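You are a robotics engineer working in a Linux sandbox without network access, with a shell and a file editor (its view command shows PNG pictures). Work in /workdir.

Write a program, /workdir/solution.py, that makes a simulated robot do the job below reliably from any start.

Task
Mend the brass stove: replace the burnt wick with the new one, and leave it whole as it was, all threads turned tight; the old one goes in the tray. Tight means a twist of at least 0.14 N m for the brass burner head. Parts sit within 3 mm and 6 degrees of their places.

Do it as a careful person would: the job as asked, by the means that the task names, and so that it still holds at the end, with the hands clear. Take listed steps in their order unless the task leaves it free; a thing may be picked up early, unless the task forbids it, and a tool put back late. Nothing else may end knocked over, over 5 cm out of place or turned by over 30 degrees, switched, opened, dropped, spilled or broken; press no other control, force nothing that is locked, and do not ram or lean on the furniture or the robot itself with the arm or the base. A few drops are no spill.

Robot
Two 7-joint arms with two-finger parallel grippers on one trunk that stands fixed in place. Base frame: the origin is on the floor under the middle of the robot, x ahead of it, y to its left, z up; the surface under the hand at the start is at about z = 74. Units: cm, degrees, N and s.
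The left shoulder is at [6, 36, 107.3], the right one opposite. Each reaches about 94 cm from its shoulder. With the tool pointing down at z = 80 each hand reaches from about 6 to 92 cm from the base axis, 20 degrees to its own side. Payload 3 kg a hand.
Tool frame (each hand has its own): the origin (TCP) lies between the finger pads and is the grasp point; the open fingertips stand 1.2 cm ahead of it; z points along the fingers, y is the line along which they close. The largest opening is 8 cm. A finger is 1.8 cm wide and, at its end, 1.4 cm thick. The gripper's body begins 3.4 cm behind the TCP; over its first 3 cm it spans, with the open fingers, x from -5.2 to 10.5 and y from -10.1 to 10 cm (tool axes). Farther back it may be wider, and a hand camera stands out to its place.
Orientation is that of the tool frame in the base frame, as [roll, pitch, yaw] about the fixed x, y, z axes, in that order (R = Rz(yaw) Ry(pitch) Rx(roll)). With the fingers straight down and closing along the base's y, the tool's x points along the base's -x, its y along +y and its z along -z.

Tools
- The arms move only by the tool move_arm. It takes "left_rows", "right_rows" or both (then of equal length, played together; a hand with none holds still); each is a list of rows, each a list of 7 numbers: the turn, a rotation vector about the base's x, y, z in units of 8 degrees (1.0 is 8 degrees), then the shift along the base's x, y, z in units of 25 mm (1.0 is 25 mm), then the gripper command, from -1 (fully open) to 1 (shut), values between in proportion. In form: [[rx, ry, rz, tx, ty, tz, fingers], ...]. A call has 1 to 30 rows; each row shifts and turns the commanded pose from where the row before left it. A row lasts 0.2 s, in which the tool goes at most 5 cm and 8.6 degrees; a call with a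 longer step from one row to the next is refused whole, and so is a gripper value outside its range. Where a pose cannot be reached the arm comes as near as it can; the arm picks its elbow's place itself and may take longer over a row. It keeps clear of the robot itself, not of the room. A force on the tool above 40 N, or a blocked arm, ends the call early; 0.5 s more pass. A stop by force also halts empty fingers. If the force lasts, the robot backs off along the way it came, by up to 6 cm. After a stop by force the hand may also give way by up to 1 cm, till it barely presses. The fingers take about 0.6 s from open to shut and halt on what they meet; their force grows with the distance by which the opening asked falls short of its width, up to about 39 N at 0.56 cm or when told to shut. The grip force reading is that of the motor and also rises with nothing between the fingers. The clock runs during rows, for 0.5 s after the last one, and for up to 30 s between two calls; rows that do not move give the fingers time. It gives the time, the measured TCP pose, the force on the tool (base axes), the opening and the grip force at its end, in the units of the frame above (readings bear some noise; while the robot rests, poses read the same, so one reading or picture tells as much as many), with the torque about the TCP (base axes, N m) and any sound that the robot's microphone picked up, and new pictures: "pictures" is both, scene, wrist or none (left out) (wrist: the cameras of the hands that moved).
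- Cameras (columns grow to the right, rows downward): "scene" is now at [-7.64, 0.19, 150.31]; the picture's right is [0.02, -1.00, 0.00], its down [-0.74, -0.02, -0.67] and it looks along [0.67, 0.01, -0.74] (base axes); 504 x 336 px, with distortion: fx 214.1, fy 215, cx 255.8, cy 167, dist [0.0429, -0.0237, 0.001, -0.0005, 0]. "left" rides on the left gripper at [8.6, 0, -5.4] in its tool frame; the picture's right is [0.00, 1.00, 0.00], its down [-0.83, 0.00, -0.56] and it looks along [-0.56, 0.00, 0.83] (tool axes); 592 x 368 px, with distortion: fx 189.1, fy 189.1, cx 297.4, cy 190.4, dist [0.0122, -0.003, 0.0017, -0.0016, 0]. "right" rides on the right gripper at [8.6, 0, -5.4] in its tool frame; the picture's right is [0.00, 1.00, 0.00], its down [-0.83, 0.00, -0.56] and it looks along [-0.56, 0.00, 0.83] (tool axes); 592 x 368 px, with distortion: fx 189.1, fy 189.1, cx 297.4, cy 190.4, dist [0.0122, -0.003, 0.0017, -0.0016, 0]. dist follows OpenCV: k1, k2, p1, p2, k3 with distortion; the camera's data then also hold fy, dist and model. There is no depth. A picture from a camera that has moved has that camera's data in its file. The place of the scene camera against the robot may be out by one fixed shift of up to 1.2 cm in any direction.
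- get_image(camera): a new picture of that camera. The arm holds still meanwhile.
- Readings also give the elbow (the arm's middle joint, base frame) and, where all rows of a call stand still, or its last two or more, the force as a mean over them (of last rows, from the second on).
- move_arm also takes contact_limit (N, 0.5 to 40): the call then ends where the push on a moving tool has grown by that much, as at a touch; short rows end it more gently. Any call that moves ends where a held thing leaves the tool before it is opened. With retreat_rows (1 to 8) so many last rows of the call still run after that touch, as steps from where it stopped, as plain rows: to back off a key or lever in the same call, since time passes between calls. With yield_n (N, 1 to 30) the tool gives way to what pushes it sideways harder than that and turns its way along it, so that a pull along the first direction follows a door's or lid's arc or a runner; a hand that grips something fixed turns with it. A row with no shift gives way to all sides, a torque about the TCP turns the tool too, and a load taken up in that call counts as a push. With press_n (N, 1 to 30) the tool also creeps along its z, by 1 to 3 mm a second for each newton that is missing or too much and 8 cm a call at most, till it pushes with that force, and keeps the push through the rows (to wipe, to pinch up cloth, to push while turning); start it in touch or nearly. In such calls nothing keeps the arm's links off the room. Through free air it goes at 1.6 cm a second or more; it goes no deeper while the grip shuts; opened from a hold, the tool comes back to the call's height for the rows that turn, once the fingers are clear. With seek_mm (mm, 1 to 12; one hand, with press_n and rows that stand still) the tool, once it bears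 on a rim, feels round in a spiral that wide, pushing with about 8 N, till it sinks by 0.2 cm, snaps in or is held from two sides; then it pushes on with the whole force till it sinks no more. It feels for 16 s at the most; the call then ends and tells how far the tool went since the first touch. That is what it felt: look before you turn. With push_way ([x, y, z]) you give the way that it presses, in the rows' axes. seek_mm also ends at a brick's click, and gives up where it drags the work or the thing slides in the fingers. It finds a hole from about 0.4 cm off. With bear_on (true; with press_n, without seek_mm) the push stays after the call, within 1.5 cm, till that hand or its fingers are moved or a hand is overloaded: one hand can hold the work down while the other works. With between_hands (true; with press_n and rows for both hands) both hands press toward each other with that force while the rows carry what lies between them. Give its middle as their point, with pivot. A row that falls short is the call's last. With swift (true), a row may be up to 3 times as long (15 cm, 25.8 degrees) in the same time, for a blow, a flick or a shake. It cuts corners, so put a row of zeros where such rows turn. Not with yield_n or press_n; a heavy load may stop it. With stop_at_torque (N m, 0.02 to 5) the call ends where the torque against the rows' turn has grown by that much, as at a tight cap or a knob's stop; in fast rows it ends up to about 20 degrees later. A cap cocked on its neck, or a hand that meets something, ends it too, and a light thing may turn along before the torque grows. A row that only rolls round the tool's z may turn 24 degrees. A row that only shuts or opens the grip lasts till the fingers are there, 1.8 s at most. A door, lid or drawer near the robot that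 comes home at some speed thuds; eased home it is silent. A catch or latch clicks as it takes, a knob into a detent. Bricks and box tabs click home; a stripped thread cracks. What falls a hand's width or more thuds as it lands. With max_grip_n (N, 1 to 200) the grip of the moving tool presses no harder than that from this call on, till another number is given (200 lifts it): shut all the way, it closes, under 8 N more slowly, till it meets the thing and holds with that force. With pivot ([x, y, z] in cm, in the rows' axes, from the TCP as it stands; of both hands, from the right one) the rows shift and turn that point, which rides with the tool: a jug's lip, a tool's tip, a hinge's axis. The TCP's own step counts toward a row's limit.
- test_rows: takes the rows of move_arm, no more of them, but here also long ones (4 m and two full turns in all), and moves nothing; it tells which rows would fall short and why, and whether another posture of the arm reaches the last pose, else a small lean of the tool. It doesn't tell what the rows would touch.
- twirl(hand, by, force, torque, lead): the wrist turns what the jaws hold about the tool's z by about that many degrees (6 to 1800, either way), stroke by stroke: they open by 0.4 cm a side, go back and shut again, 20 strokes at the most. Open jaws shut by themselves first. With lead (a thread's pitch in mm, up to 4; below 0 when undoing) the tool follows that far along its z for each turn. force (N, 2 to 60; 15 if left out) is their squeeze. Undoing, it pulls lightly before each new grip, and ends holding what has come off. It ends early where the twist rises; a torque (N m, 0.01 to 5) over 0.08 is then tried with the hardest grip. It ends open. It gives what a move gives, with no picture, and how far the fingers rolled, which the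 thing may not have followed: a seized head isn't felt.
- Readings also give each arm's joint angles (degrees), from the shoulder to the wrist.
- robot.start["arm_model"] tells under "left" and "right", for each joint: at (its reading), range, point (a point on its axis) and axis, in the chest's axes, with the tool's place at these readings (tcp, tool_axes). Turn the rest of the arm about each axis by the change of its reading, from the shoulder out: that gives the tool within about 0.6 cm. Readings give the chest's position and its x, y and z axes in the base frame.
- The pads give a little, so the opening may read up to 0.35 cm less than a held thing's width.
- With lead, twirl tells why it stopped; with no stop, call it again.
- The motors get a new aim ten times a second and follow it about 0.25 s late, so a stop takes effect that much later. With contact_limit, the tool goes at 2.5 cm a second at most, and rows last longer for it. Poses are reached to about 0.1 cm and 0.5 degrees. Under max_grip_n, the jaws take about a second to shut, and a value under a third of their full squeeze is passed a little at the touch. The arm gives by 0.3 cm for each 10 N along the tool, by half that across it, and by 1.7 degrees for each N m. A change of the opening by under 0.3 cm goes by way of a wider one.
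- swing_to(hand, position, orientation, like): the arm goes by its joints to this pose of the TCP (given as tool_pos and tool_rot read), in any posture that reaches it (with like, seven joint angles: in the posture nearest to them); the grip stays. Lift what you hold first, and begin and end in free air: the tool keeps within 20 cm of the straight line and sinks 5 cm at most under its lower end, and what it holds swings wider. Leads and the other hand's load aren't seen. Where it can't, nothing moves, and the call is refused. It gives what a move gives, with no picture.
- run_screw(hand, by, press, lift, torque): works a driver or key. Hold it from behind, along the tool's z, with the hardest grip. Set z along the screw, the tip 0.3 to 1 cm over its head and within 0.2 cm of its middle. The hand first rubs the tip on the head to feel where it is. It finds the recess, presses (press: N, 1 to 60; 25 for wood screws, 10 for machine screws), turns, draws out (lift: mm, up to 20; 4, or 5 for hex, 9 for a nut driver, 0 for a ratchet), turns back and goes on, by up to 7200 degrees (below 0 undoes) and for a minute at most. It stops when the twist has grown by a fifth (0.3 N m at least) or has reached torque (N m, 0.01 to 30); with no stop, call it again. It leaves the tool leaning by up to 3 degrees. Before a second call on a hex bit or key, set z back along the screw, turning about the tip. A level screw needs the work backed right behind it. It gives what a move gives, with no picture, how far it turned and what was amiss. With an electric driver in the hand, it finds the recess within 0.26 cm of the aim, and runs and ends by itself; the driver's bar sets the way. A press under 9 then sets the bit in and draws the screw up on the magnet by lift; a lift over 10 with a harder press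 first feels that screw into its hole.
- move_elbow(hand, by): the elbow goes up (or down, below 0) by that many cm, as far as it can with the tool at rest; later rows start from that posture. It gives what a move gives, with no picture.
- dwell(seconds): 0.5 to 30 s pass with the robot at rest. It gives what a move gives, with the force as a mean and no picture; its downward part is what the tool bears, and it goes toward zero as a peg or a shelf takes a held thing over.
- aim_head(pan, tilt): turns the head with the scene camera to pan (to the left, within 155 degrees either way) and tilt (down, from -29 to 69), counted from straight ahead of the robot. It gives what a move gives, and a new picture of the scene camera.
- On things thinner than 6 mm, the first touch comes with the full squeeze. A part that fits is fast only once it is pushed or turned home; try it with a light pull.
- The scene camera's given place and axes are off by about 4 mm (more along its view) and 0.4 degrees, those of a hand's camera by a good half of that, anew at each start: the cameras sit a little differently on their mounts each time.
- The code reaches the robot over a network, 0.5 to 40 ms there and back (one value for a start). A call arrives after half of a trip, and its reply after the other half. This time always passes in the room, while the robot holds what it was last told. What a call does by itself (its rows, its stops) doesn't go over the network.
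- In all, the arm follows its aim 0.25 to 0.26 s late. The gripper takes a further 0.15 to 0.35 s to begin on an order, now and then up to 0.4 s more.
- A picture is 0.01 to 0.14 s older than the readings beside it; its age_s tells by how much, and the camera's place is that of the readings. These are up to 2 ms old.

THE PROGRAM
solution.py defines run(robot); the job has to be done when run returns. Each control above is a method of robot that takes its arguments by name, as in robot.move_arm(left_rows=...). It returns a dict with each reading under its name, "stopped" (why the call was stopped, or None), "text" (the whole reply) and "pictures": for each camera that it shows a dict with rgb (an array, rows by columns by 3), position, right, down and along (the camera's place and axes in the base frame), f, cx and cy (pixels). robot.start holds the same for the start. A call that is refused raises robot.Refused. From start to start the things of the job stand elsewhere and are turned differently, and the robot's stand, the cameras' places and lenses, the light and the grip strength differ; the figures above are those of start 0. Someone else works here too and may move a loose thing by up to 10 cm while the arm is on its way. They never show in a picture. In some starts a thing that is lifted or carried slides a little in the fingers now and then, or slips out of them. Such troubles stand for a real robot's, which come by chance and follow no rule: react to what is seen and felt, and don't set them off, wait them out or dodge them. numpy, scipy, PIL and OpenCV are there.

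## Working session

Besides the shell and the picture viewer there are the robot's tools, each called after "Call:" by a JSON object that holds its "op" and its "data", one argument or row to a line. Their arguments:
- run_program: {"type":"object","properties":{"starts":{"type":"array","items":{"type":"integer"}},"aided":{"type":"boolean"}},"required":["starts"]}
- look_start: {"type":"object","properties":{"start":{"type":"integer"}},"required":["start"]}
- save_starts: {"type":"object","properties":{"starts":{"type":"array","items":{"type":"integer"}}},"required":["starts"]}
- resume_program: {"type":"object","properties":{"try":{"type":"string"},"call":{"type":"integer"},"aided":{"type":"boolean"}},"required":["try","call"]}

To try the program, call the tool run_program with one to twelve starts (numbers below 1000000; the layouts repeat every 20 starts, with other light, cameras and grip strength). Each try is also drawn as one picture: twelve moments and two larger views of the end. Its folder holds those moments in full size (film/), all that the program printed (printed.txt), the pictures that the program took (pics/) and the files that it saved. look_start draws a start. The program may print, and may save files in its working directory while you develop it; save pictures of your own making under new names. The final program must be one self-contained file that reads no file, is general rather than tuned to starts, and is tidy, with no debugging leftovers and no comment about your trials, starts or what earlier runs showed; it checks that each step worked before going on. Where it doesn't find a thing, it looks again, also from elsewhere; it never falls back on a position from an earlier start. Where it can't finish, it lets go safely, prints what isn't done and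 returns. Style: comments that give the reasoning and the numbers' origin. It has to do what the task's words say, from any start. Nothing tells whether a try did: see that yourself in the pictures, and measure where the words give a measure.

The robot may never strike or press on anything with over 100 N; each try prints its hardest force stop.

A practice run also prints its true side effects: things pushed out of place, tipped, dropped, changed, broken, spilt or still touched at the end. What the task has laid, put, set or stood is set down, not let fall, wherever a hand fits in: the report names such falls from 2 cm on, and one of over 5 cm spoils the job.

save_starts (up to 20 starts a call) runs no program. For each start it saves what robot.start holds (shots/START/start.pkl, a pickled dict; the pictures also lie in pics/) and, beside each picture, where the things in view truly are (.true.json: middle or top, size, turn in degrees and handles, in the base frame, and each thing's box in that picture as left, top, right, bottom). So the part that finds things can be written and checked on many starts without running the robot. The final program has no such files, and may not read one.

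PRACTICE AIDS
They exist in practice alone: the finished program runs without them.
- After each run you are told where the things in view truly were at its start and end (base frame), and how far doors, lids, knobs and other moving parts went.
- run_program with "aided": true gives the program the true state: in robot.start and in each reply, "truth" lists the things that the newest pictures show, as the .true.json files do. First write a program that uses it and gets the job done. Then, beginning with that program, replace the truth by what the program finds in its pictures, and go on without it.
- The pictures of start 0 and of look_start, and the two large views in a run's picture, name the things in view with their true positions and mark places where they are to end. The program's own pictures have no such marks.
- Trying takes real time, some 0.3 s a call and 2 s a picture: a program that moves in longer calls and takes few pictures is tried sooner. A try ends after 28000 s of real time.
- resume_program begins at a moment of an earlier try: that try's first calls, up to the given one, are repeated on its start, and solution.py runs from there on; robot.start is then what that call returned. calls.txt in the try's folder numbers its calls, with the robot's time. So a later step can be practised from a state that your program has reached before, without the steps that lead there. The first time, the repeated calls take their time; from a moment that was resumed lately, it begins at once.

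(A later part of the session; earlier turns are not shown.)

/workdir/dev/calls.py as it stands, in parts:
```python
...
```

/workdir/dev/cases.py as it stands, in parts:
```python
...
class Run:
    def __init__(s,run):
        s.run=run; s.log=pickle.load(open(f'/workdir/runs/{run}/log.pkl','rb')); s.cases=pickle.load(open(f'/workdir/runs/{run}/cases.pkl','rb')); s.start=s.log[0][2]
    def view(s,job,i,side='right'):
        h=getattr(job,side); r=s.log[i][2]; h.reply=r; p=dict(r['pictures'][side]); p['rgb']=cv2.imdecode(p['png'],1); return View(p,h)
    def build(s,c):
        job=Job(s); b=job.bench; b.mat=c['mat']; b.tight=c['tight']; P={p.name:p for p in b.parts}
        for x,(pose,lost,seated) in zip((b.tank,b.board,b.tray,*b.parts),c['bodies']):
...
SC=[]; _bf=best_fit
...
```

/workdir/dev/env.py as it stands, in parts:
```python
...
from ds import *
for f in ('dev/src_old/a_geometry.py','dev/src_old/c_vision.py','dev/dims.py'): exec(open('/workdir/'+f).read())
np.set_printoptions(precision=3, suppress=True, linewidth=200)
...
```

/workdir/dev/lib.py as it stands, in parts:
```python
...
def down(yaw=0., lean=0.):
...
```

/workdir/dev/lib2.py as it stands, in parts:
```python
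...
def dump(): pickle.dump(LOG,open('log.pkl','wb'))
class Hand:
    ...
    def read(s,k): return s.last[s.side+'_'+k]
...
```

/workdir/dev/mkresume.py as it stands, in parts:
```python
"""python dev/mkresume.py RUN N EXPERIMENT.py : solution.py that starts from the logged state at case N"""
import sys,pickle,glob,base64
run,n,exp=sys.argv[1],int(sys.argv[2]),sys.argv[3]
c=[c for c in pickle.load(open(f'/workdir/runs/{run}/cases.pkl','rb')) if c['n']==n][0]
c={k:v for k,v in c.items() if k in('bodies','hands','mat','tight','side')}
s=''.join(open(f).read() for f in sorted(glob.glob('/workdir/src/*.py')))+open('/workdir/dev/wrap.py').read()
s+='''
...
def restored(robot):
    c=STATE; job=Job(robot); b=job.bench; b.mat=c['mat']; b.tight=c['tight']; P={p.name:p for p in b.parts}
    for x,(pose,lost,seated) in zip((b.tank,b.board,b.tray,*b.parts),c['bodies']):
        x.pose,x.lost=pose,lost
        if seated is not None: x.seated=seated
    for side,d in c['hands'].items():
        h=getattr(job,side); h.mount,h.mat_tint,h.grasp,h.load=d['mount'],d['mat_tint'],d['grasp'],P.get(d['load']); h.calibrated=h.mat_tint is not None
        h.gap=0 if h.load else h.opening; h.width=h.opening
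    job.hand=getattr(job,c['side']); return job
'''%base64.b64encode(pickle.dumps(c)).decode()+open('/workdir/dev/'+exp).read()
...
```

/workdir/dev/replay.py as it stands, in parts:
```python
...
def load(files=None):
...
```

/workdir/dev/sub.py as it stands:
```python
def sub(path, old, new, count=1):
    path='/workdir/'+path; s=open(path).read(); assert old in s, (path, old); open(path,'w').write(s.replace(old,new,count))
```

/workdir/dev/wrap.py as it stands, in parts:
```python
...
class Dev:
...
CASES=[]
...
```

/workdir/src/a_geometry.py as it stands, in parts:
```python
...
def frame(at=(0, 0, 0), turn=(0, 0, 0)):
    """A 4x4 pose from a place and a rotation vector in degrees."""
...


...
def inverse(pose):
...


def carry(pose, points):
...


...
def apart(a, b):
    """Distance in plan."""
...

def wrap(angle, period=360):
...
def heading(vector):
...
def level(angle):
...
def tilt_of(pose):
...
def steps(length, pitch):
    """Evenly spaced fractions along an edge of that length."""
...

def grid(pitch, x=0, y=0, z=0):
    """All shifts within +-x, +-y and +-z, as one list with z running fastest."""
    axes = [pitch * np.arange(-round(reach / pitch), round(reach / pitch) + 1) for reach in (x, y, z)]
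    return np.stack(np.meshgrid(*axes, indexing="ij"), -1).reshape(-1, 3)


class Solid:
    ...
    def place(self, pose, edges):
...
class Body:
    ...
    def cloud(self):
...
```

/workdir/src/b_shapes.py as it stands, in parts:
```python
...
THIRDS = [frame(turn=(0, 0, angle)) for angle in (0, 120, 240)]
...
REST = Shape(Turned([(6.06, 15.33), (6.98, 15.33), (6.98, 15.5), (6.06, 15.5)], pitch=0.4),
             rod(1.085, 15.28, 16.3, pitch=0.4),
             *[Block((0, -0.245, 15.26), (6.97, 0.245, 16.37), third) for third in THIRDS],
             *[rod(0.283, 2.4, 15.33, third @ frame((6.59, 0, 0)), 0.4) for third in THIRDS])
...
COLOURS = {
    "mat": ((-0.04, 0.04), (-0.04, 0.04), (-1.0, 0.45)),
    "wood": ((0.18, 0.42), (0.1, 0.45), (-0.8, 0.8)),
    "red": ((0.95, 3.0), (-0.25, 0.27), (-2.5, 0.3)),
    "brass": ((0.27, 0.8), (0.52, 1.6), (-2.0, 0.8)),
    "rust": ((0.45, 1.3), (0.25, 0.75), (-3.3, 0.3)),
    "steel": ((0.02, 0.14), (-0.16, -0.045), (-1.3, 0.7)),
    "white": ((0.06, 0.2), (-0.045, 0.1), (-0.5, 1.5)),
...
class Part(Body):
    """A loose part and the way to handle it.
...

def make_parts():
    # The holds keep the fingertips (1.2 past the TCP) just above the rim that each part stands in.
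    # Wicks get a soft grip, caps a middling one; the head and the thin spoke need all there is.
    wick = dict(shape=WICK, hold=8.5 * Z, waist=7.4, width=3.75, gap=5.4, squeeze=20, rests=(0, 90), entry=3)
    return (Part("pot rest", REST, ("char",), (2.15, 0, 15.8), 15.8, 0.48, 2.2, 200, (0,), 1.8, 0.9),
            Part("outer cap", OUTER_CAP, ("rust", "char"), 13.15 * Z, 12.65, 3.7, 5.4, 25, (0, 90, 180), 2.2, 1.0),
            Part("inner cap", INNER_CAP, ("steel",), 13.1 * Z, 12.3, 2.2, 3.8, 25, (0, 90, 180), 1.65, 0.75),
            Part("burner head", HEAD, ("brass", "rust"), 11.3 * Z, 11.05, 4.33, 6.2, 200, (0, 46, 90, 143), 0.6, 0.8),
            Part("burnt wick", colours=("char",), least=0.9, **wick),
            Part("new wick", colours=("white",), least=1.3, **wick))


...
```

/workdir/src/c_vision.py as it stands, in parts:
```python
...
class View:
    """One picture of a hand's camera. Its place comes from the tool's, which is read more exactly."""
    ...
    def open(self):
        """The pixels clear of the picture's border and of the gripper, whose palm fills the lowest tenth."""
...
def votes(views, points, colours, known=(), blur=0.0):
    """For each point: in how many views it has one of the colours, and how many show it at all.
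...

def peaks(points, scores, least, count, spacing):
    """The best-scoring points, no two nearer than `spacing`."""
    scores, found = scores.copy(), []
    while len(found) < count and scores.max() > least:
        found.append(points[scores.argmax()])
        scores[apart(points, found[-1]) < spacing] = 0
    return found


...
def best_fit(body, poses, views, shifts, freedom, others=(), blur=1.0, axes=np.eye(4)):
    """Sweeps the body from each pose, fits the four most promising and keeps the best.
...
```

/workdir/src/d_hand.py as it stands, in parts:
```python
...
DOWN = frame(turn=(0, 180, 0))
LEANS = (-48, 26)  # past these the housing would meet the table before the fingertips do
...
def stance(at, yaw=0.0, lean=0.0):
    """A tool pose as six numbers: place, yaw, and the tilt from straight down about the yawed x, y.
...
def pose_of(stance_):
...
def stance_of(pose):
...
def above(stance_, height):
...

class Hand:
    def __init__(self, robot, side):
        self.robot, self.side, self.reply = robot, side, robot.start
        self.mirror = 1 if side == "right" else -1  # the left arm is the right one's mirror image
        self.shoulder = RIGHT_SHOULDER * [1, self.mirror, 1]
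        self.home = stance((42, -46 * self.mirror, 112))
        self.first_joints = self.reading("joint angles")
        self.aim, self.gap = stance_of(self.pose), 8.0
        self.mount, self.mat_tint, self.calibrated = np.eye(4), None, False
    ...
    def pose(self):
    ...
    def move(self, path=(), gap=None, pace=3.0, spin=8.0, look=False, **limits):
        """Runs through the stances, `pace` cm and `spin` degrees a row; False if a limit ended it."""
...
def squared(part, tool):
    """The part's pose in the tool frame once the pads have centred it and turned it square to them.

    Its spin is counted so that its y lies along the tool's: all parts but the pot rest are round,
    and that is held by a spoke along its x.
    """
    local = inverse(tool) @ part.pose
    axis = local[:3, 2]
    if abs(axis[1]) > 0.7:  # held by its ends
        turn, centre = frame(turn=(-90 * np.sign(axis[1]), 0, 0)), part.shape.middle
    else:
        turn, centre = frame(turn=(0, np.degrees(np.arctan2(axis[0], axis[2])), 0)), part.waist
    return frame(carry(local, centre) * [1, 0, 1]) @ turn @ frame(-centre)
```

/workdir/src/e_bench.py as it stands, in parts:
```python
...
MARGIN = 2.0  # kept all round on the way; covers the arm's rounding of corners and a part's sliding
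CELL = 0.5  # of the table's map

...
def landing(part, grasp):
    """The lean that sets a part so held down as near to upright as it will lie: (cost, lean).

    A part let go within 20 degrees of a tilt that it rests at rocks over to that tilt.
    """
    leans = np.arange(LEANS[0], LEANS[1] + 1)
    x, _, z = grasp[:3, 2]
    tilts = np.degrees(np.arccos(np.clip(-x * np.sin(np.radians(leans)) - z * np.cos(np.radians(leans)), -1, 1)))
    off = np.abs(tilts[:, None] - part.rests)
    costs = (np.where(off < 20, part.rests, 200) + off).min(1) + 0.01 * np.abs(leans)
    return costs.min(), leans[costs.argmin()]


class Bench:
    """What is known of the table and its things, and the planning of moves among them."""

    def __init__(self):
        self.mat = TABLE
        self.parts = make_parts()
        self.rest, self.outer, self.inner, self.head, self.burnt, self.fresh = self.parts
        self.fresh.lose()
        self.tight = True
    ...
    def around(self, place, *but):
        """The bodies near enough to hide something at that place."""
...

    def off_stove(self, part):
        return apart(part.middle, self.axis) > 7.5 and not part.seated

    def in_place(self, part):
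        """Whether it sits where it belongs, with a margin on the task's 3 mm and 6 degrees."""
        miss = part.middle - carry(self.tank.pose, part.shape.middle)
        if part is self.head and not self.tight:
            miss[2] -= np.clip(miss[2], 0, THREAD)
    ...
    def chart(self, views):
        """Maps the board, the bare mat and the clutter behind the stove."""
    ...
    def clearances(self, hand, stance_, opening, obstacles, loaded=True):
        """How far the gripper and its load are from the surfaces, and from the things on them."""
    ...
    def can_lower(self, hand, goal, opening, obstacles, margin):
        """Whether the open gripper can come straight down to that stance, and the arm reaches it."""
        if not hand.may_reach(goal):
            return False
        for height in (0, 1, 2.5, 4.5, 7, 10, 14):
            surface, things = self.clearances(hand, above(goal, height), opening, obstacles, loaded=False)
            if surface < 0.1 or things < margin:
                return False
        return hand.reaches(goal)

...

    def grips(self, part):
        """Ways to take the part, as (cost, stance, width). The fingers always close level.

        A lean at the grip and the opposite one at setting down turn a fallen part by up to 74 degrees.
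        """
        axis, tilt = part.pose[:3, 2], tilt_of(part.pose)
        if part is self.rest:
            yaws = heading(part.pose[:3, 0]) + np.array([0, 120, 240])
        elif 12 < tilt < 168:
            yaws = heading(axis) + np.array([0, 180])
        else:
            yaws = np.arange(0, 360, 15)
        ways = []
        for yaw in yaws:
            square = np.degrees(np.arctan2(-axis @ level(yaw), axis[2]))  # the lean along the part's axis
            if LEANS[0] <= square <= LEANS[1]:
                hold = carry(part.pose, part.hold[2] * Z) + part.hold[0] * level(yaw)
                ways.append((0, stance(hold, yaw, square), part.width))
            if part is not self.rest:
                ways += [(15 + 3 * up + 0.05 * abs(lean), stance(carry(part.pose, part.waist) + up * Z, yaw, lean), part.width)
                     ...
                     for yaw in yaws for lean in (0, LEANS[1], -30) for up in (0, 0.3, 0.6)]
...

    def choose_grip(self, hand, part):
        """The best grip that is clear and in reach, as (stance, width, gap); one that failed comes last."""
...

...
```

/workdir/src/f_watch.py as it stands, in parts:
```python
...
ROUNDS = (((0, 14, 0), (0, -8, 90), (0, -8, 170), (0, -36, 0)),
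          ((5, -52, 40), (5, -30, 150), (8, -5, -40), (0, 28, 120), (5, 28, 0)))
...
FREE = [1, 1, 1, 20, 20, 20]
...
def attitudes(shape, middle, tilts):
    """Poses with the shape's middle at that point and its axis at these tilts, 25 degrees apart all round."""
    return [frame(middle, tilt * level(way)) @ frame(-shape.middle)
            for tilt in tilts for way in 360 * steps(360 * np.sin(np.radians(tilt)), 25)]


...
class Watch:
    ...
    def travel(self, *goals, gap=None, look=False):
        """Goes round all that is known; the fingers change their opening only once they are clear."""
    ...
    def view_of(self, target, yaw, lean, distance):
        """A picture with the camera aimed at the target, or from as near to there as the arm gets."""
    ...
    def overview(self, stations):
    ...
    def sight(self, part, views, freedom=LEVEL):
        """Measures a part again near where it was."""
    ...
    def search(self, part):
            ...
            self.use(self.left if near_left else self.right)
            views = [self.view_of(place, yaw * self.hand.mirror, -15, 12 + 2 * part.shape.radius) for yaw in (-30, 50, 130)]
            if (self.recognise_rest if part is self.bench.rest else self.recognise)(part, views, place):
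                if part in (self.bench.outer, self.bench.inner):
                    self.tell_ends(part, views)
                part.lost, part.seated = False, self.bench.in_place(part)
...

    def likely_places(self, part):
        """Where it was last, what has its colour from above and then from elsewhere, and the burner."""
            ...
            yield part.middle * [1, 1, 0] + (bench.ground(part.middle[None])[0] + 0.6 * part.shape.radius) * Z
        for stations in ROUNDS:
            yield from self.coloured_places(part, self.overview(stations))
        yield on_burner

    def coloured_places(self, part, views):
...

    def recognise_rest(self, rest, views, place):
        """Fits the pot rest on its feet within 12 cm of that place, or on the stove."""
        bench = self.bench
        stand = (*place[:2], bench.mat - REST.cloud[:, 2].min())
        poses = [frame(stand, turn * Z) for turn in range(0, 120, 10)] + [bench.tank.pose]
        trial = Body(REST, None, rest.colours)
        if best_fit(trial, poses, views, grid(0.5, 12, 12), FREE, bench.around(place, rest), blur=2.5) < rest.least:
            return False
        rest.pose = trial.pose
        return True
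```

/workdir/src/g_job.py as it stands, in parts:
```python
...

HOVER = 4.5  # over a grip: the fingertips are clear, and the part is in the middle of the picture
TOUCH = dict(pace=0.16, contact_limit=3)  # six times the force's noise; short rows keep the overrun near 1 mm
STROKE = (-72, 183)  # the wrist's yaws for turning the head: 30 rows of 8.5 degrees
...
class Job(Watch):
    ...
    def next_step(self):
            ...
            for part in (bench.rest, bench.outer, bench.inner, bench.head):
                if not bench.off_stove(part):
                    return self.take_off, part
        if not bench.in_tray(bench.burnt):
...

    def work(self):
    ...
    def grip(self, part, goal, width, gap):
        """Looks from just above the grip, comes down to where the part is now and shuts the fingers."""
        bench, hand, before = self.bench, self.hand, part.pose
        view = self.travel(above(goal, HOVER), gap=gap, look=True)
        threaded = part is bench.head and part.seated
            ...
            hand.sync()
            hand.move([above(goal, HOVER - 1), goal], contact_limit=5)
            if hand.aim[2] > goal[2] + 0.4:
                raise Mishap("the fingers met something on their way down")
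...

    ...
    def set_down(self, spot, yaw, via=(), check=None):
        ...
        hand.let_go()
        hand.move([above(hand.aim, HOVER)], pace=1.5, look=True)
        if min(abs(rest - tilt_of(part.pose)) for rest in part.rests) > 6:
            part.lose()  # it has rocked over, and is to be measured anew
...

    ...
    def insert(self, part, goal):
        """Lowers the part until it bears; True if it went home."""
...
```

View /workdir/view/out.png

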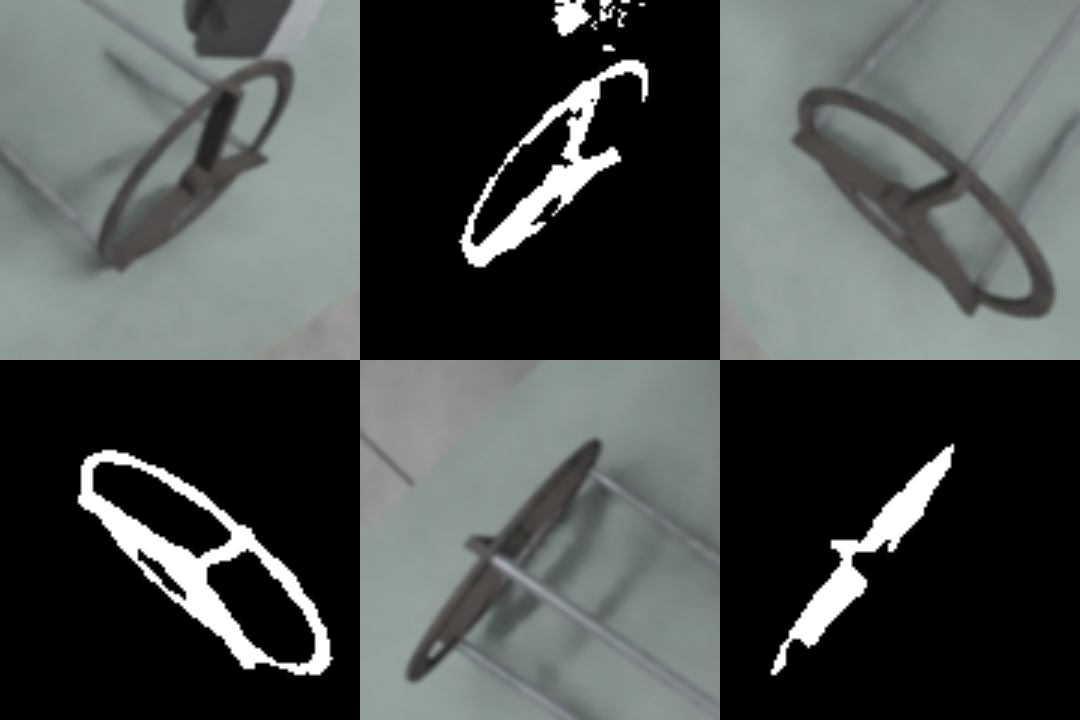

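```bash
cd /workdir && cat > /tmp/v5.py <<'E'
exec(open('/workdir/dev/cases.py').read())
COLOURS['iron']=((0.11,0.26),(-0.09,0.05),(-2.2,-0.4))
R=Run('018_start6')
def ring(views,place,mat,b0,b1,w,sq):
    cells = grid(0.7, 21, 21, 11.2) + (*place[:2], mat + 11.2)
    sh=[]
    for b in (b0,b1):
        if sq: sh.append(sum(np.sqrt(votes([v],cells,('iron',),blur=b)[0]) for v in views)/3)
        else: h,s=votes(views,cells,('iron',),blur=b); sh.append(h/(s+.5))
    share = (sh[0]-w*sh[1]).reshape(61, 61, 33).astype('f')
    circle = 6.5*np.array([level(a) for a in range(0, 360, 15)])
    out=[]
    for tilt in range(0,91,10):
        for way in 360*steps(360*np.sin(np.radians(tilt)),10):
            T=frame(turn=tilt*level(way))
            score=sum(np.roll(share,-o,(0,1,2)) for o in np.int32(np.round(carry(T,circle)/0.7)))+3*share
            out.append((round(float(score.max()/27),3),cells[score.argmax()],tilt,int(way)))
    return sorted(out,key=lambda o:-o[0])
for P in ((.35,2,0,0),(.35,2,0,1),(.35,2,1,0),(.35,2.5,.8,1),(.5,3,1,1)):
  print(P)
  for c in [c for c in R.cases if c['name']=='recognise_rest'][:2]:
    job,a=R.build(c); t=time.time(); o=ring(a[1],a[2],job.bench.mat,*P); print('  ',*o[:3],sep='\n    ')
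E
OMP_NUM_THREADS=1 python /tmp/v5.py
```

```text
(0.35, 2, 0, 0)
  
    (0.566, array([ 40.68, -27.32,  85.17]), 80, 272)
    (0.555, array([ 39.28, -27.32,  85.87]), 80, 262)
    (0.553, array([ 39.98, -27.32,  85.17]), 90, 265)
  
    (0.372, array([39.81,  6.58, 83.77]), 90, 95)
    (0.358, array([41.21,  5.88, 83.07]), 70, 280)
    (0.357, array([40.51,  5.18, 84.47]), 80, 272)
(0.35, 2, 0, 1)
  
    (0.592, array([ 54.68, -54.62,  80.27]), 80, 272)
    (0.591, array([ 54.68, -54.62,  80.27]), 70, 280)
    (0.549, array([ 53.98, -54.62,  80.27]), 90, 275)
  
    (0.501, array([41.21,  6.58, 82.37]), 70, 280)
    (0.496, array([40.51,  7.98, 80.97]), 80, 272)
    (0.492, array([41.21,  5.18, 84.47]), 80, 282)
(0.35, 2, 1, 0)
  
    (0.208, array([ 53.98, -55.32,  80.97]), 90, 275)
    (0.207, array([ 53.98, -56.02,  80.97]), 90, 95)
    (0.2, array([ 54.68, -54.62,  80.97]), 70, 280)
  
    (0.114, array([45.41, 11.48, 89.37]), 60, 203)
    (0.113, array([46.81, 10.08, 90.77]), 50, 212)
    (0.113, array([39.11, 12.88, 96.37]), 80, 128)
(0.35, 2.5, 0.8, 1)
  
    (0.274, array([ 54.68, -54.62,  80.27]), 80, 272)
    (0.273, array([ 54.68, -54.62,  80.27]), 70, 280)
    (0.239, array([ 54.68, -54.62,  80.27]), 70, 270)
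  
    (0.146, array([41.91,  0.28, 80.97]), 80, 293)
    (0.129, array([39.81,  8.68, 79.57]), 80, 272)
    (0.126, array([41.91,  0.98, 81.67]), 70, 291)
(0.5, 3, 1, 1)
  
    (0.215, array([ 54.68, -54.62,  80.27]), 70, 280)
    (0.214, array([ 54.68, -54.62,  80.27]), 80, 272)
    (0.189, array([ 54.68, -54.62,  80.27]), 70, 270)
  
    (0.076, array([ 41.91, -13.72,  92.17]), 40, 273)
    (0.076, array([75.51, 15.68, 80.27]), 70, 174)
    (0.073, array([69.21, 15.68, 78.87]), 50, 173)
```

```bash
cd /workdir && cat > /tmp/e2.py <<'E'
import sys; sys.path.insert(0,'/workdir/dev')
from sub import sub
A,B,C,D,E,F,G=['src/'+n for n in ('a_geometry.py','b_shapes.py','c_vision.py','d_hand.py','e_bench.py','f_watch.py','g_job.py')]
sub(A,'''def grid(pitch''','''def tilted(tilts, pitch):
    """Turns that bring z to each of these tilts, about `pitch` degrees apart all round."""
    return [frame(turn=tilt * level(way)) for tilt in tilts for way in 360 * steps(360 * np.sin(np.radians(tilt)), pitch)]


def grid(pitch''')
sub(F,'''    """Poses with the shape's middle at that point and its axis at these tilts, 25 degrees apart all round."""
    return [frame(middle, tilt * level(way)) @ frame(-shape.middle)
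            for tilt in tilts for way in 360 * steps(360 * np.sin(np.radians(tilt)), 25)]
''','''    """Poses with the shape's middle at that point and its axis at these tilts."""
    return [frame(middle) @ turn @ frame(-shape.middle) for turn in tilted(tilts, 25)]
''')
sub(B,'''    "steel":''','''    "iron": ((0.11, 0.26), (-0.09, 0.05), (-2.2, -0.4)),
    "steel":''')
sub(B,'''Part("pot rest", REST, ("char",), (2.15, 0, 15.8), 15.8, 0.48, 2.2, 200, (0,), 1.8, 0.9)''','''Part("pot rest", REST, ("iron",), (2.15, 0, 15.8), 15.8, 0.48, 2.2, 200, (0, 75, 180), 1.8, 0.9)''')
sub(B,'''def make_parts():''','''# Further holds for a pot rest that has fallen over, each clear of its other members by 0.5 or more:
# (place on a spoke or leg, the tool's angle outwards from the rest's axis, width there).
FALLEN_REST_HOLDS = (((3.2, 0, 15.8), 30, 0.48), ((6.59, 0, 12), 60, 0.56), ((6.59, 0, 12), 75, 0.56),
                     ((6.59, 0, 4), 135, 0.56), ((6.59, 0, 4), 150, 0.56))


def make_parts():''')
sub(C,'''def peaks(''','''def best_ring(views, place, radius, colours):
    """The pose of the ring with a hub that stands out best, within 21 cm of the place and 11 up or down."""
    cells = grid(0.7, 21, 21, 11.2) + place
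    # The roots favour what all views agree on; the wide blur takes out large areas of the colour.
    share = np.float32(sum(sign * np.sqrt(votes([view], cells, colours, blur=blur)[0])
                           for view in views for sign, blur in ((1, 0.5), (-1, 3)))).reshape(61, 61, 33)
    marks = [radius * level(angle) for angle in range(0, 360, 15)] + [(0, 0, 0)] * 3
    found = []
    for turn in tilted(range(0, 91, 10), 10):
        scores = sum(np.roll(share, -step, (0, 1, 2)) for step in np.int32(np.round(carry(turn, marks) / 0.7)))
        found.append((scores.max(), frame(cells[scores.argmax()]) @ turn))
    return max(found, key=lambda ring: ring[0])[1]


def peaks(''')
sub(D,'''class Hand:''','''def behind(stance_, distance):
    """The stance drawn back along the fingers."""
    return stance_ - [*distance * pose_of(stance_)[:3, 2], 0, 0, 0]


class Hand:''')
sub(D,'''    Its spin is counted so that its y lies along the tool's: all parts but the pot rest are round,
    and that is held by a spoke along its x.
''','''    Its spin is counted so that its y lies along the tool's: all parts but the pot rest are round,
    and that is held by the spoke or leg along its x, one way round or the other.
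''')
sub(D,'''    return frame(carry(local, centre)''','''    if part.shape is REST and abs(wrap(heading((inverse(turn) @ local)[:3, 0]), 120)) > 30:
        turn = turn @ frame(turn=180 * Z)
    return frame(carry(local, centre)''')
sub(E,'''    leans = np.arange(LEANS[0], LEANS[1] + 1)
''','''    leans = np.arange(-72, 73) if part.shape is REST else np.arange(LEANS[0], LEANS[1] + 1)  # that is held high up
''')
sub(E,'''    def off_stove(self, part):
        return apart(part.middle, self.axis) > 7.5 and not part.seated
''','''    def off_stove(self, part):
        return apart(part.middle, self.axis) > 7.5 and not part.seated

    def in_the_way(self, part):
        """The pot rest is tall enough to meet the gripper's housing (14.6 round the TCP) at the burner."""
        return not self.off_stove(part) or part is self.rest and apart(part.middle, self.axis) < 25
''')
sub(G,"                if not bench.off_stove(part):\n","                if bench.in_the_way(part):\n")
sub(E,'''        """Whether the open gripper can come straight down to that stance, and the arm reaches it."""''','''        """Whether the open gripper can come down to that stance, at last along its fingers, within reach."""''')
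sub(E,'''        for height in (0, 1, 2.5, 4.5, 7, 10, 14):
            surface, things = self.clearances(hand, above(goal, height), opening, obstacles, loaded=False)
''','''        for way in (0, 1, 2.5, HOVER, 7, 10, 14):
            stance_ = above(behind(goal, min(way, HOVER)), max(0, way - HOVER))
            surface, things = self.clearances(hand, stance_, opening, obstacles, loaded=False)
''')
sub(G,"HOVER = 4.5  # over a grip: the fingertips are clear, and the part is in the middle of the picture\n","")
sub(E,"CELL = 0.5  #","HOVER = 4.5  # behind a grip: the fingertips are clear, and the part is in the middle of the picture\nCELL = 0.5  #")
old=open('/workdir/'+E).read()
a=old.index('    def grips(self, part):'); b=old.index('    def choose_grip')
new='''    def grips(self, part):
        """Ways to take the part, as (cost, stance, width), counting how well it can then be set down.

        A lean at the grip and the opposite one at setting down turn a fallen part upright.
        """
        ways = rest_grips(part) if part is self.rest else round_grips(part, part in (self.outer, self.inner))
        return [(cost + landing(part, squared(part, pose_of(goal)))[0] + 0.02 * abs(goal[3]), goal, width)
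                for cost, goal, width in ways]

'''
open('/workdir/'+E,'w').write(old[:a]+new+old[b:])
sub(E,'''class Bench:''','''def round_grips(part, by_ends):
    """Grips on a round part, with the fingers closing level: the plain one first, then at its waist."""
    axis, tilt = part.pose[:3, 2], tilt_of(part.pose)
    for yaw in heading(axis) + np.array([0, 180]) if 12 < tilt < 168 else range(0, 360, 15):
        square = np.degrees(np.arctan2(-axis @ level(yaw), axis[2]))  # the lean along the part's axis
        if LEANS[0] <= square <= LEANS[1]:
            yield 0, stance(carry(part.pose, part.hold), yaw, square), part.width
        for lean, up in itertools.product((0, 13, LEANS[1], -15, -30, LEANS[0]), (0, 0.25, 0.5, 0.75, 1)):
            cost = 3 * up + 0.05 * abs(lean)
            yield 15 + cost, stance(carry(part.pose, part.waist) + up * Z, yaw, lean), part.width
            if by_ends and abs(tilt - 90) < 12 and up < 0.6:  # to get it out of a corner
                yield 40 + cost, stance(part.middle + up * Z, yaw + 90, lean), np.ptp(part.shape.cloud[:, 2])


def rest_grips(rest):
    holds = [(rest.hold, 0, rest.width, 0)] + [(*hold, flip) for hold in FALLEN_REST_HOLDS for flip in (0, 180)]
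    for third, (place, angle, width, flip) in itertools.product(THIRDS, holds):
        goal = stance_of(rest.pose @ third @ frame(place, angle * Y) @ frame(turn=flip * Z) @ DOWN)
        if np.hypot(*goal[4:]) < 50:
            yield 15 * (angle > 0) + 0.1 * angle, goal, width


class Bench:''')
old=open('/workdir/'+F).read()
a=old.index('    def recognise_rest')
open('/workdir/'+F,'w').write(old[:a]+'''    def recognise_rest(self, rest, views, place):
        """Finds the pot rest's ring (radius 6.5, at a height of 15.4), then on which side its legs are."""
        bench = self.bench
        ring = best_ring(views, (*place[:2], bench.mat + 11.2), 6.5, rest.colours)
        poses = [ring @ frame(turn=flip * X) @ frame(-15.4 * Z, spin * Z) for flip in (0, 180) for spin in range(0, 120, 10)]
        poses = [pose for pose in poses if Body(REST, pose).foot > bench.mat - 3] + [bench.tank.pose]
        trial, others = Body(REST, None, rest.colours), bench.around(ring[:3, 3], rest)
        if best_fit(trial, poses, views, grid(0.35, 0.7, 0.7, 0.7), FREE, others, blur=2) < rest.least:
            return False
        rest.pose = trial.pose
        return True
''')
sub(F,'''        for stations in ROUNDS:
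            yield from self.coloured_places(part, self.overview(stations))
''','''        if part is bench.rest:  # it is recognised from afar, so a row of places along the table will do
            yield from (bench.axis + [0, y, 5] for y in (-50, -25, 25))
        else:
            for stations in ROUNDS:
                yield from self.coloured_places(part, self.overview(stations))
''')
sub(G,'''        """Looks from just above the grip, comes down to where the part is now and shuts the fingers."""''','''        """Looks from just behind the grip, comes down to where the part is now and shuts the fingers."""''')
sub(G,"view = self.travel(above(goal, HOVER), gap=gap, look=True)","view = self.travel(behind(goal, HOVER), gap=gap, look=True)")
sub(G,'''            hand.move([above(goal, HOVER - 1), goal], contact_limit=5)
            if hand.aim[2] > goal[2] + 0.4:''','''            hand.move([behind(goal, HOVER - 1), goal], contact_limit=5)
            if (goal - hand.aim)[:3] @ hand.pose[:3, 2] > 0.4:''')
sub(G,'''        hand.move([above(hand.aim, HOVER)], pace=1.5, look=True)
        if min(''','''        hand.move([behind(hand.aim, HOVER)], pace=1.5, look=True)
        if min(''')
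E
python /tmp/e2.py && ./mk.sh dev && cat > /tmp/v8.py <<'E'
exec(open('/workdir/dev/cases.py').read())
R=Run('018_start6')
for c in [c for c in R.cases if c['name']=='recognise_rest'][:4]:
    job,a=R.build(c); t=time.time(); r=job.recognise_rest(*a); print(r,SC[-1],time.time()-t,a[0].middle,tilt_of(a[0].pose),a[0].foot)
    if r:
        for w in sorted(job.bench.grips(a[0]),key=lambda w:w[0]): print('   ',round(w[0],1),w[1],w[2],landing(a[0],squared(a[0],pose_of(w[1]))), np.abs((pose_of(w[1])@squared(a[0],pose_of(w[1]))-a[0].pose)[:3,2:]).max())
E
OMP_NUM_THREADS=1 python /tmp/v8.py; cat dev/x3.py
```

```text
1785 solution.py
True 1.18 5.00156044960022 [ 60.47 -53.86  78.94] 74.37033478497123 73.55168280151803
    18.4 [ 55.2  -54.53  83.75   6.33   0.79 -44.37] 0.48 (np.float64(0.3), np.int64(-30)) 1.6653345369377348e-16
    21.7 [ 59.74 -54.03  85.99   6.53   0.72 -14.37] 0.56 (np.float64(0.6), np.int64(-60)) 7.105427357601002e-15
    22.0 [ 55.2  -54.53  83.75 186.33  -0.79  44.37] 0.48 (np.float64(0.3), np.int64(30)) 1.3877787807814457e-16
    25.3 [ 59.74 -54.03  85.99 186.53  -0.72  14.37] 0.56 (np.float64(0.6), np.int64(60)) 1.4210854715202004e-14
    26.4 [ 59.74 -54.03  85.99   6.63   0.71   0.63] 0.56 (np.float64(3.720000000000044), np.int64(-72)) 7.105427357601002e-15
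    30.0 [ 59.74 -54.03  85.99 186.63  -0.71  -0.63] 0.56 (np.float64(3.720000000000166), np.int64(72)) 2.7755575615628914e-16
False 0.48 5.247955083847046 [ 58.88 -42.02  85.43] 0.28284167139054883 78.41739182878996
False 0.45 5.510935068130493 [ 58.88 -42.02  85.43] 0.28284167139054883 78.41739182878996
True 1.18 5.005086421966553 [ 60.46 -53.87  78.99] 74.304812704182 73.60822056533102
    18.4 [ 55.19 -54.52  83.8    6.39   0.57 -44.3 ] 0.48 (np.float64(0.3), np.int64(-30)) 7.105427357601002e-15
    21.7 [ 59.74 -54.02  86.04   6.54   0.52 -14.3 ] 0.56 (np.float64(0.6), np.int64(-60)) 1.4210854715202004e-14
    22.0 [ 55.19 -54.52  83.8  186.39  -0.57  44.3 ] 0.48 (np.float64(0.3), np.int64(30)) 7.105427357601002e-15
    25.3 [ 59.74 -54.02  86.04 186.54  -0.52  14.3 ] 0.56 (np.float64(0.6), np.int64(60)) 7.105427357601002e-15
    26.4 [ 59.74 -54.02  86.04   6.61   0.52   0.7 ] 0.56 (np.float64(3.720000000000044), np.int64(-72)) 2.636779683484747e-16
    30.0 [ 59.74 -54.02  86.04 186.61  -0.52  -0.7 ] 0.56 (np.float64(3.720000000000166), np.int64(72)) 7.105427357601002e-15


def run(robot):
    global DEV
    DEV=Dev(robot); DEV.loud=False
    job=restored(DEV); b=job.bench; h=job.hand; part=h.load
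    def goal_(): return h.bringing(b.tank.pose@frame(turn=-heading(b.tank.pose[:3,0])*Z))
    def half():
        h.aim[:3]+=0.5*(h.pose[:3,3]-h.aim[:3])
    def hover(off):
        h.move([above(h.aim,goal_()[2]+part.entry+1.2-h.aim[2])],pace=1)
        h.move([above(goal_(),part.entry+1.2)],look=True); job.sight_stove([h.view()])
        t=DEV.true('tank'); w=DEV.true(NAMES[part.name])
        es=(b.axis-np.array(t['centre'])-0.83*level(t['yaw']+90))[:2]; ew=part.middle-w['centre']
        print('   stove',b.axis[:2],'err',es,'part err',ew,'tilt',w['tilt'])
        g=goal_()+[*off,0,0,0,0]
        for k in (0.9,0.6,0.3):
            half(); h.move([above(g,part.entry+k)],pace=0.5)
        half()
        return g
    def now(): return (stance_of(h.pose)-goal_())[:3]
    offs=[(0,0),(0.1,0),(-0.1,0),(0,0.1),(0,-0.1),(0.2,0),(-0.2,0),(0,0.2),(0,-0.2)]
    for limit in (3,6):
        for off in offs:
            g=hover(off); out=[now()]
            for k in range(4):
                z=h.aim[2]
                if h.move([above(g if k==0 else h.aim,g[2]+1.0-(g if k==0 else h.aim)[2])],pace=0.16,contact_limit=limit): out.append(now()); break
                out.append(now())
            print(limit,off,*out,'IN' if out[-1][2]<1.5 else 'no')
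        if limit==3: h.move(max_grip_n=200); h.move(); print('opening',h.opening,h.reading('finger_force'))
    hover((0,0))
```

```bash
cd /workdir && cat > /tmp/e3.py <<'E'
import sys; sys.path.insert(0,'/workdir/dev')
from sub import sub
F='src/f_watch.py'
sub(F,'''            views = [self.view_of(place, yaw * self.hand.mirror, -15, 12 + 2 * part.shape.radius) for yaw in (-30, 50, 130)]
            if (self.recognise_rest if part is self.bench.rest else self.recognise)(part, views, place):
                if part in (self.bench.outer, self.bench.inner):
''','''            views = self.views_round(part, place)
            if (self.recognise_rest if part is self.bench.rest else self.recognise)(part, views, place):
                if part is self.bench.rest:  # it may have been far out in the pictures
                    self.sight(part, views + self.views_round(part, part.middle), FREE)
                if part in (self.bench.outer, self.bench.inner):
''')
sub(F,'''    def likely_places(''','''    def views_round(self, part, place):
        return [self.view_of(place, yaw * self.hand.mirror, -15, 12 + 2 * part.shape.radius) for yaw in (-30, 50, 130)]

    def likely_places(''')
sub('dev/mkresume.py',"s=''.join","""log=pickle.load(open(f'/workdir/runs/{run}/log.pkl','rb'))
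m=int([l for l in open(f'/workdir/runs/{run}/trace.txt') if ' survey ' in l][0].split()[0][1:])
c['first']=[r for _,_,r in log[:m+1] if not isinstance(r,str) and 'right' in r['pictures']][-4:]
c['axis0']=[x for x in pickle.load(open(f'/workdir/runs/{run}/cases.pkl','rb')) if x['n']>m][0]['bodies'][0][0]
s=''.join""")
sub('dev/mkresume.py',"    job.hand=getattr(job,c['side']); return job","""    h=job.right; keep=h.reply; tank=b.tank.pose
    for r in c['first']:
        h.reply=r; p=dict(r['pictures']['right']); p['rgb']=cv2.imdecode(p['png'],1); job.first_views.append(View(p,h))
    h.reply=keep; b.tank.pose=c['axis0']; b.chart(job.first_views); b.tank.pose=tank
    for h in (job.left,job.right): h.first_joints=np.array([0,-30,0,135,0,72,0.])
    job.hand=getattr(job,c['side']); return job""")
sub('dev/mkresume.py',"if c['n']==n][0]","if c['n']>=n][0]")
E
python /tmp/e3.py && cat > dev/x4.py <<'E'


def run(robot):
    global DEV
    DEV=Dev(robot); DEV.loud=False
    try:
        job=restored(DEV); job.hand.gap=job.hand.opening
        job.work()
    except Exception: print(traceback.format_exc()[-1500:])
    finally:
        pickle.dump(DEV.log,open('log.pkl','wb')); pickle.dump(CASES,open('cases.pkl','wb')); open('trace.txt','w').write('\n'.join(LINES)+'\n')
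        print('\n'.join(l[:170] for l in LINES if 'sight_stove' not in l))
E
python dev/mkresume.py 018_start6 280 x4.py && python -c "import solution"
```

```text
(no output)
```

Call:
{"op": "resume_program", "data": {
  "try": "018_start6",
  "call": 280,
  "aided": true
}}

```text
start 6: the program ran to its end; ended at 1017 s after 144 calls; force stops 0; side effects: none; picture: runs/019_start6/film.png
truly, at the start (base frame, cm): new wick middle [51.2, -14.9, 75.8], turned -81.0 degrees; drilled outer cap middle [60.5, -2.0, 87.9], turned -90.0 degrees; three legged pot rest middle [60.6, -2.0, 84.6], turned -90.0 degrees; brass burner head middle [60.5, -2.0, 86.2], turned -90.0 degrees; burnt wick middle [60.5, -2.0, 82.6], turned -90.0 degrees; scrap tray top [58.5, 22.1, 74.4], turned -75.0 degrees; tray middle [58.5, 22.1, 75.3], turned -75.0 degrees; brass stove tank middle [59.7, -2.0, 80.1], turned -90.0 degrees; brass stove project board middle [59.5, -4.0, 75.0], turned -90.0 degrees; red lead middle [78.4, 21.0, 74.3]; grey lead middle [78.4, 35.0, 74.2]; brass stove leaflet middle [89.7, -13.3, 87.3], turned -90.0 degrees
truly, at the end (base frame, cm): new wick middle [60.6, -1.7, 82.6], turned -97.0 degrees; drilled outer cap middle [60.6, -1.7, 87.9], turned -90.0 degrees; three legged pot rest middle [68.9, -51.3, 79.2], turned -80.0 degrees; brass burner head middle [60.6, -1.7, 86.2], turned 7.0 degrees; burnt wick middle [58.7, 21.9, 75.0], turned -67.0 degrees; scrap tray top [58.6, 22.2, 74.4], turned -75.0 degrees; cork sanding block middle [96.5, -82.0, 75.6], turned -67.0 degrees
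7] ERR [-0.06  0.04 -0.03] tilt 76.2/76 [1.3] 5.1s
#72 t814 search ======== pot rest [1.15, 1.3] 10.0s
#72 t814 put_on ['pot rest'] RAISED Mishap there is no way to grip it as it lies []
#78 t831 recognise_rest pot rest near [ 68.84 -51.26  79.89] True (array([ 68.88, -51.28,  79.08]), 'ERR [-0.02  0.02 -0.12] tilt 75.4/76') [1.31] 4.5s
#84 t848 sight pot rest [ 68.92 -51.26  79.05] ERR [ 0.02  0.04 -0.15] tilt 76.2/76 [1.31] 4.7s
#84 t848 search ======== pot rest [1.31, 1.31] 9.6s
#84 t848 put_on ['pot rest'] RAISED Mishap there is no way to grip it as it lies []
#90 t865 recognise_rest pot rest near [ 68.92 -51.26  79.89] True (array([ 68.89, -51.27,  79.07]), 'ERR [-0.01  0.03 -0.13] tilt 75.7/76') [1.3] 4.3s
#96 t881 sight pot rest [ 68.9  -51.26  79.07] ERR [-0.    0.04 -0.13] tilt 76.1/76 [1.3] 4.7s
#96 t881 search ======== pot rest [1.3, 1.3] 9.3s
#96 t881 put_on ['pot rest'] RAISED Mishap there is no way to grip it as it lies []
#102 t898 recognise_rest pot rest near [ 68.9  -51.26  79.89] True (array([ 68.82, -51.27,  79.2 ]), 'ERR [-0.08  0.03  0.  ] tilt 75.8/76') [1.3] 4.4s
#108 t915 sight pot rest [ 68.83 -51.25  79.16] ERR [-0.07  0.05 -0.04] tilt 76.1/76 [1.3] 4.7s
#108 t915 search ======== pot rest [1.3, 1.3] 9.4s
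#108 t915 put_on ['pot rest'] RAISED Mishap there is no way to grip it as it lies []
#114 t931 recognise_rest pot rest near [ 68.83 -51.25  79.89] True (array([ 68.91, -51.24,  79.01]), 'ERR [ 0.01  0.06 -0.19] tilt 76.0/76') [1.31] 4.5s
#120 t948 sight pot rest [ 68.91 -51.24  79.02] ERR [ 0.01  0.06 -0.18] tilt 76.2/76 [1.31] 4.7s
#120 t948 search ======== pot rest [1.31, 1.31] 9.6s
#120 t948 put_on ['pot rest'] RAISED Mishap there is no way to grip it as it lies []
#126 t965 recognise_rest pot rest near [ 68.91 -51.24  79.89] True (array([ 68.9 , -51.27,  78.98]), 'ERR [ 0.    0.03 -0.22] tilt 75.5/76') [1.28] 4.5s
#132 t982 sight pot rest [ 68.86 -51.26  79.12] ERR [-0.04  0.04 -0.08] tilt 76.2/76 [1.3] 5.3s
#132 t982 search ======== pot rest [1.28, 1.3] 10.2s
#132 t982 put_on ['pot rest'] RAISED Mishap there is no way to grip it as it lies []
#138 t999 recognise_rest pot rest near [ 68.86 -51.26  79.89] True (array([ 68.87, -51.29,  79.06]), 'ERR [-0.03  0.01 -0.14] tilt 75.1/76') [1.24] 5.7s
#144 t1017 sight pot rest [ 68.87 -51.25  79.12] ERR [-0.03  0.05 -0.08] tilt 76.1/76 [1.3] 4.9s
#144 t1017 search ======== pot rest [1.24, 1.3] 11.0s
#144 t1017 put_on ['pot rest'] RAISED Mishap there is no way to grip it as it lies []
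```

```bash
cd /workdir && head -22 runs/019_start6/trace.txt | cut -c1-200; python dev/calls.py 019_start6 12 40 | cut -c1-260
```

```text
#6 t623 recognise_rest pot rest near [ 58.88 -42.02  79.89] True (array([ 69.22, -51.37,  78.8 ]), 'ERR [ 0.32 -0.07 -0.4 ] tilt 73.4/76') [1.13] 7.1s
#12 t643 sight pot rest [ 68.89 -51.28  79.06] ERR [-0.01  0.02 -0.14] tilt 76.0/76 [1.36] 6.0s
#12 t643 search ======== pot rest [1.13, 1.36] 13.6s
#12 t643 put_on ['pot rest'] RAISED Mishap there is no way to grip it as it lies []
#18 t661 recognise_rest pot rest near [ 68.89 -51.28  79.89] True (array([ 68.89, -51.26,  78.94]), 'ERR [-0.01  0.04 -0.26] tilt 74.3/76') [1.2] 5.7s
#24 t679 sight pot rest [ 68.89 -51.3   79.09] ERR [-0.01 -0.   -0.11] tilt 76.1/76 [1.33] 5.0s
#24 t679 search ======== pot rest [1.2, 1.33] 11.0s
#24 t679 put_on ['pot rest'] RAISED Mishap there is no way to grip it as it lies []
#30 t696 recognise_rest pot rest near [ 68.89 -51.3   79.89] True (array([ 68.84, -51.27,  78.99]), 'ERR [-0.06  0.03 -0.21] tilt 74.3/76') [1.21] 4.7s
#36 t713 sight pot rest [ 68.88 -51.29  79.11] ERR [-0.02  0.01 -0.09] tilt 76.0/76 [1.31] 5.6s
#36 t713 search ======== pot rest [1.21, 1.31] 10.7s
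#36 t713 put_on ['pot rest'] RAISED Mishap there is no way to grip it as it lies []
#42 t730 recognise_rest pot rest near [ 68.88 -51.29  79.89] True (array([ 68.89, -51.29,  79.03]), 'ERR [-0.01  0.01 -0.17] tilt 75.7/76') [1.33] 4.5s
#48 t747 sight pot rest [ 68.9  -51.27  79.04] ERR [-0.    0.03 -0.16] tilt 76.2/76 [1.31] 4.7s
#48 t747 search ======== pot rest [1.33, 1.31] 9.6s
#48 t747 put_on ['pot rest'] RAISED Mishap there is no way to grip it as it lies []
#54 t764 recognise_rest pot rest near [ 68.9  -51.27  79.89] True (array([ 68.91, -51.28,  79.08]), 'ERR [ 0.01  0.02 -0.12] tilt 75.5/76') [1.31] 4.5s
#60 t781 sight pot rest [ 68.9  -51.27  79.11] ERR [-0.    0.03 -0.09] tilt 76.1/76 [1.31] 4.8s
#60 t781 search ======== pot rest [1.31, 1.31] 9.7s
#60 t781 put_on ['pot rest'] RAISED Mishap there is no way to grip it as it lies []
#66 t798 recognise_rest pot rest near [ 68.9  -51.27  79.89] True (array([ 68.85, -51.28,  78.89]), 'ERR [-0.05  0.02 -0.31] tilt 74.3/76') [1.15] 4.5s
#72 t814 sight pot rest [ 68.84 -51.26  79.17] ERR [-0.06  0.04 -0.03] tilt 76.2/76 [1.3] 5.1s
12 r 14 rows [ 4.53  0.   -0.  ] g-1.00 {'pictures': 'wrist'} -> [71.38, -54.09, 101.36] [180.0, -15.1, -50.1] F [0.4, -0.4, 0.2] op 7.99 
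13 test_rows [-5.64  4.56  1.09] every row is in reach
14 r 24 rows [-5.64  4.56  1.09] g-1.00 {'pictures': 'wrist'} -> [65.61, -49.52, 102.43] [179.9, -15.1, 149.9] F [-1.0, 0.0, -0.3] op 7.99 
15 test_rows [ 0.79 -4.46  0.  ] every row is in reach
16 r 14 rows [ 0.79 -4.46  0.  ] g-1.00 {'pictures': 'wrist'} -> [66.34, -54.13, 102.39] [-179.8, -14.8, -130.4] F [-0.1, -0.4, 0.8] op 7.99 
17 test_rows [ 4.53  0.   -0.  ] every row is in reach
18 r 14 rows [ 4.53  0.   -0.  ] g-1.00 {'pictures': 'wrist'} -> [71.03, -54.04, 102.44] [-180.0, -15.0, -50.2] F [-0.8, 0.3, 0.0] op 7.99 
19 test_rows [-5.32  4.47 -0.94] every row is in reach
20 r 24 rows [-5.32  4.47 -0.94] g-1.00 {'pictures': 'wrist'} -> [65.72, -49.6, 101.65] [-179.5, -15.2, 149.9] F [0.4, 0.2, 0.0] op 7.99 
21 test_rows [ 0.79 -4.46  0.  ] every row is in reach
22 r 14 rows [ 0.79 -4.46  0.  ] g-1.00 {'pictures': 'wrist'} -> [66.47, -54.08, 101.51] [180.0, -15.1, -130.3] F [-0.2, -0.2, 0.9] op 7.99 
23 test_rows [ 4.53  0.   -0.  ] every row is in reach
24 r 14 rows [ 4.53  0.   -0.  ] g-1.00 {'pictures': 'wrist'} -> [70.93, -54.08, 101.52] [-179.9, -14.9, -50.6] F [-1.1, -0.5, 0.1] op 7.99 
25 test_rows [-5.31  4.42  0.94] every row is in reach
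26 r 24 rows [-5.31  4.42  0.94] g-1.00 {'pictures': 'wrist'} -> [65.86, -49.64, 102.44] [-179.9, -15.1, 149.5] F [0.3, -0.3, 0.4] op 7.99 
27 test_rows [ 0.79 -4.46  0.  ] every row is in reach
28 r 14 rows [ 0.79 -4.46  0.  ] g-1.00 {'pictures': 'wrist'} -> [66.56, -54.18, 102.49] [-179.7, -14.9, -130.5] F [0.1, 0.6, -0.3] op 7.99 
29 test_rows [ 4.53  0.   -0.  ] every row is in reach
30 r 14 rows [ 4.53  0.   -0.  ] g-1.00 {'pictures': 'wrist'} -> [71.03, -54.23, 102.4] [180.0, -15.0, -50.3] F [-0.1, -0.6, 0.2] op 7.99 
31 test_rows [-5.36  4.49 -0.9 ] every row is in reach
32 r 24 rows [-5.36  4.49 -0.9 ] g-1.00 {'pictures': 'wrist'} -> [65.47, -49.85, 101.54] [-179.8, -14.8, 149.3] F [-0.5, 0.4, 0.7] op 7.99 
33 test_rows [ 0.79 -4.46  0.  ] every row is in reach
34 r 14 rows [ 0.79 -4.46  0.  ] g-1.00 {'pictures': 'wrist'} -> [66.28, -54.29, 101.6] [-180.0, -15.0, -130.4] F [-0.1, 0.2, -0.7] op 7.99 
35 test_rows [ 4.53  0.   -0.  ] every row is in reach
36 r 14 rows [ 4.53  0.   -0.  ] g-1.00 {'pictures': 'wrist'} -> [70.82, -54.42, 101.53] [-179.8, -15.0, -50.5] F [1.0, 0.1, -0.6] op 7.99 
37 test_rows [-5.27  4.44  0.9 ] every row is in reach
38 r 24 rows [-5.27  4.44  0.9 ] g-1.00 {'pictures': 'wrist'} -> [65.59, -49.91, 102.4] [-179.8, -15.0, 149.6] F [0.2, 0.4, 0.7] op 7.99 
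39 test_rows [ 0.79 -4.46  0.  ] every row is in reach
40 r 14 rows [ 0.79 -4.46  0.  ] g-1.00 {'pictures': 'wrist'} -> [66.36, -54.44, 102.39] [-179.8, -14.9, -130.8] F [-0.1, 0.4, 0.3] op 7.99 
```

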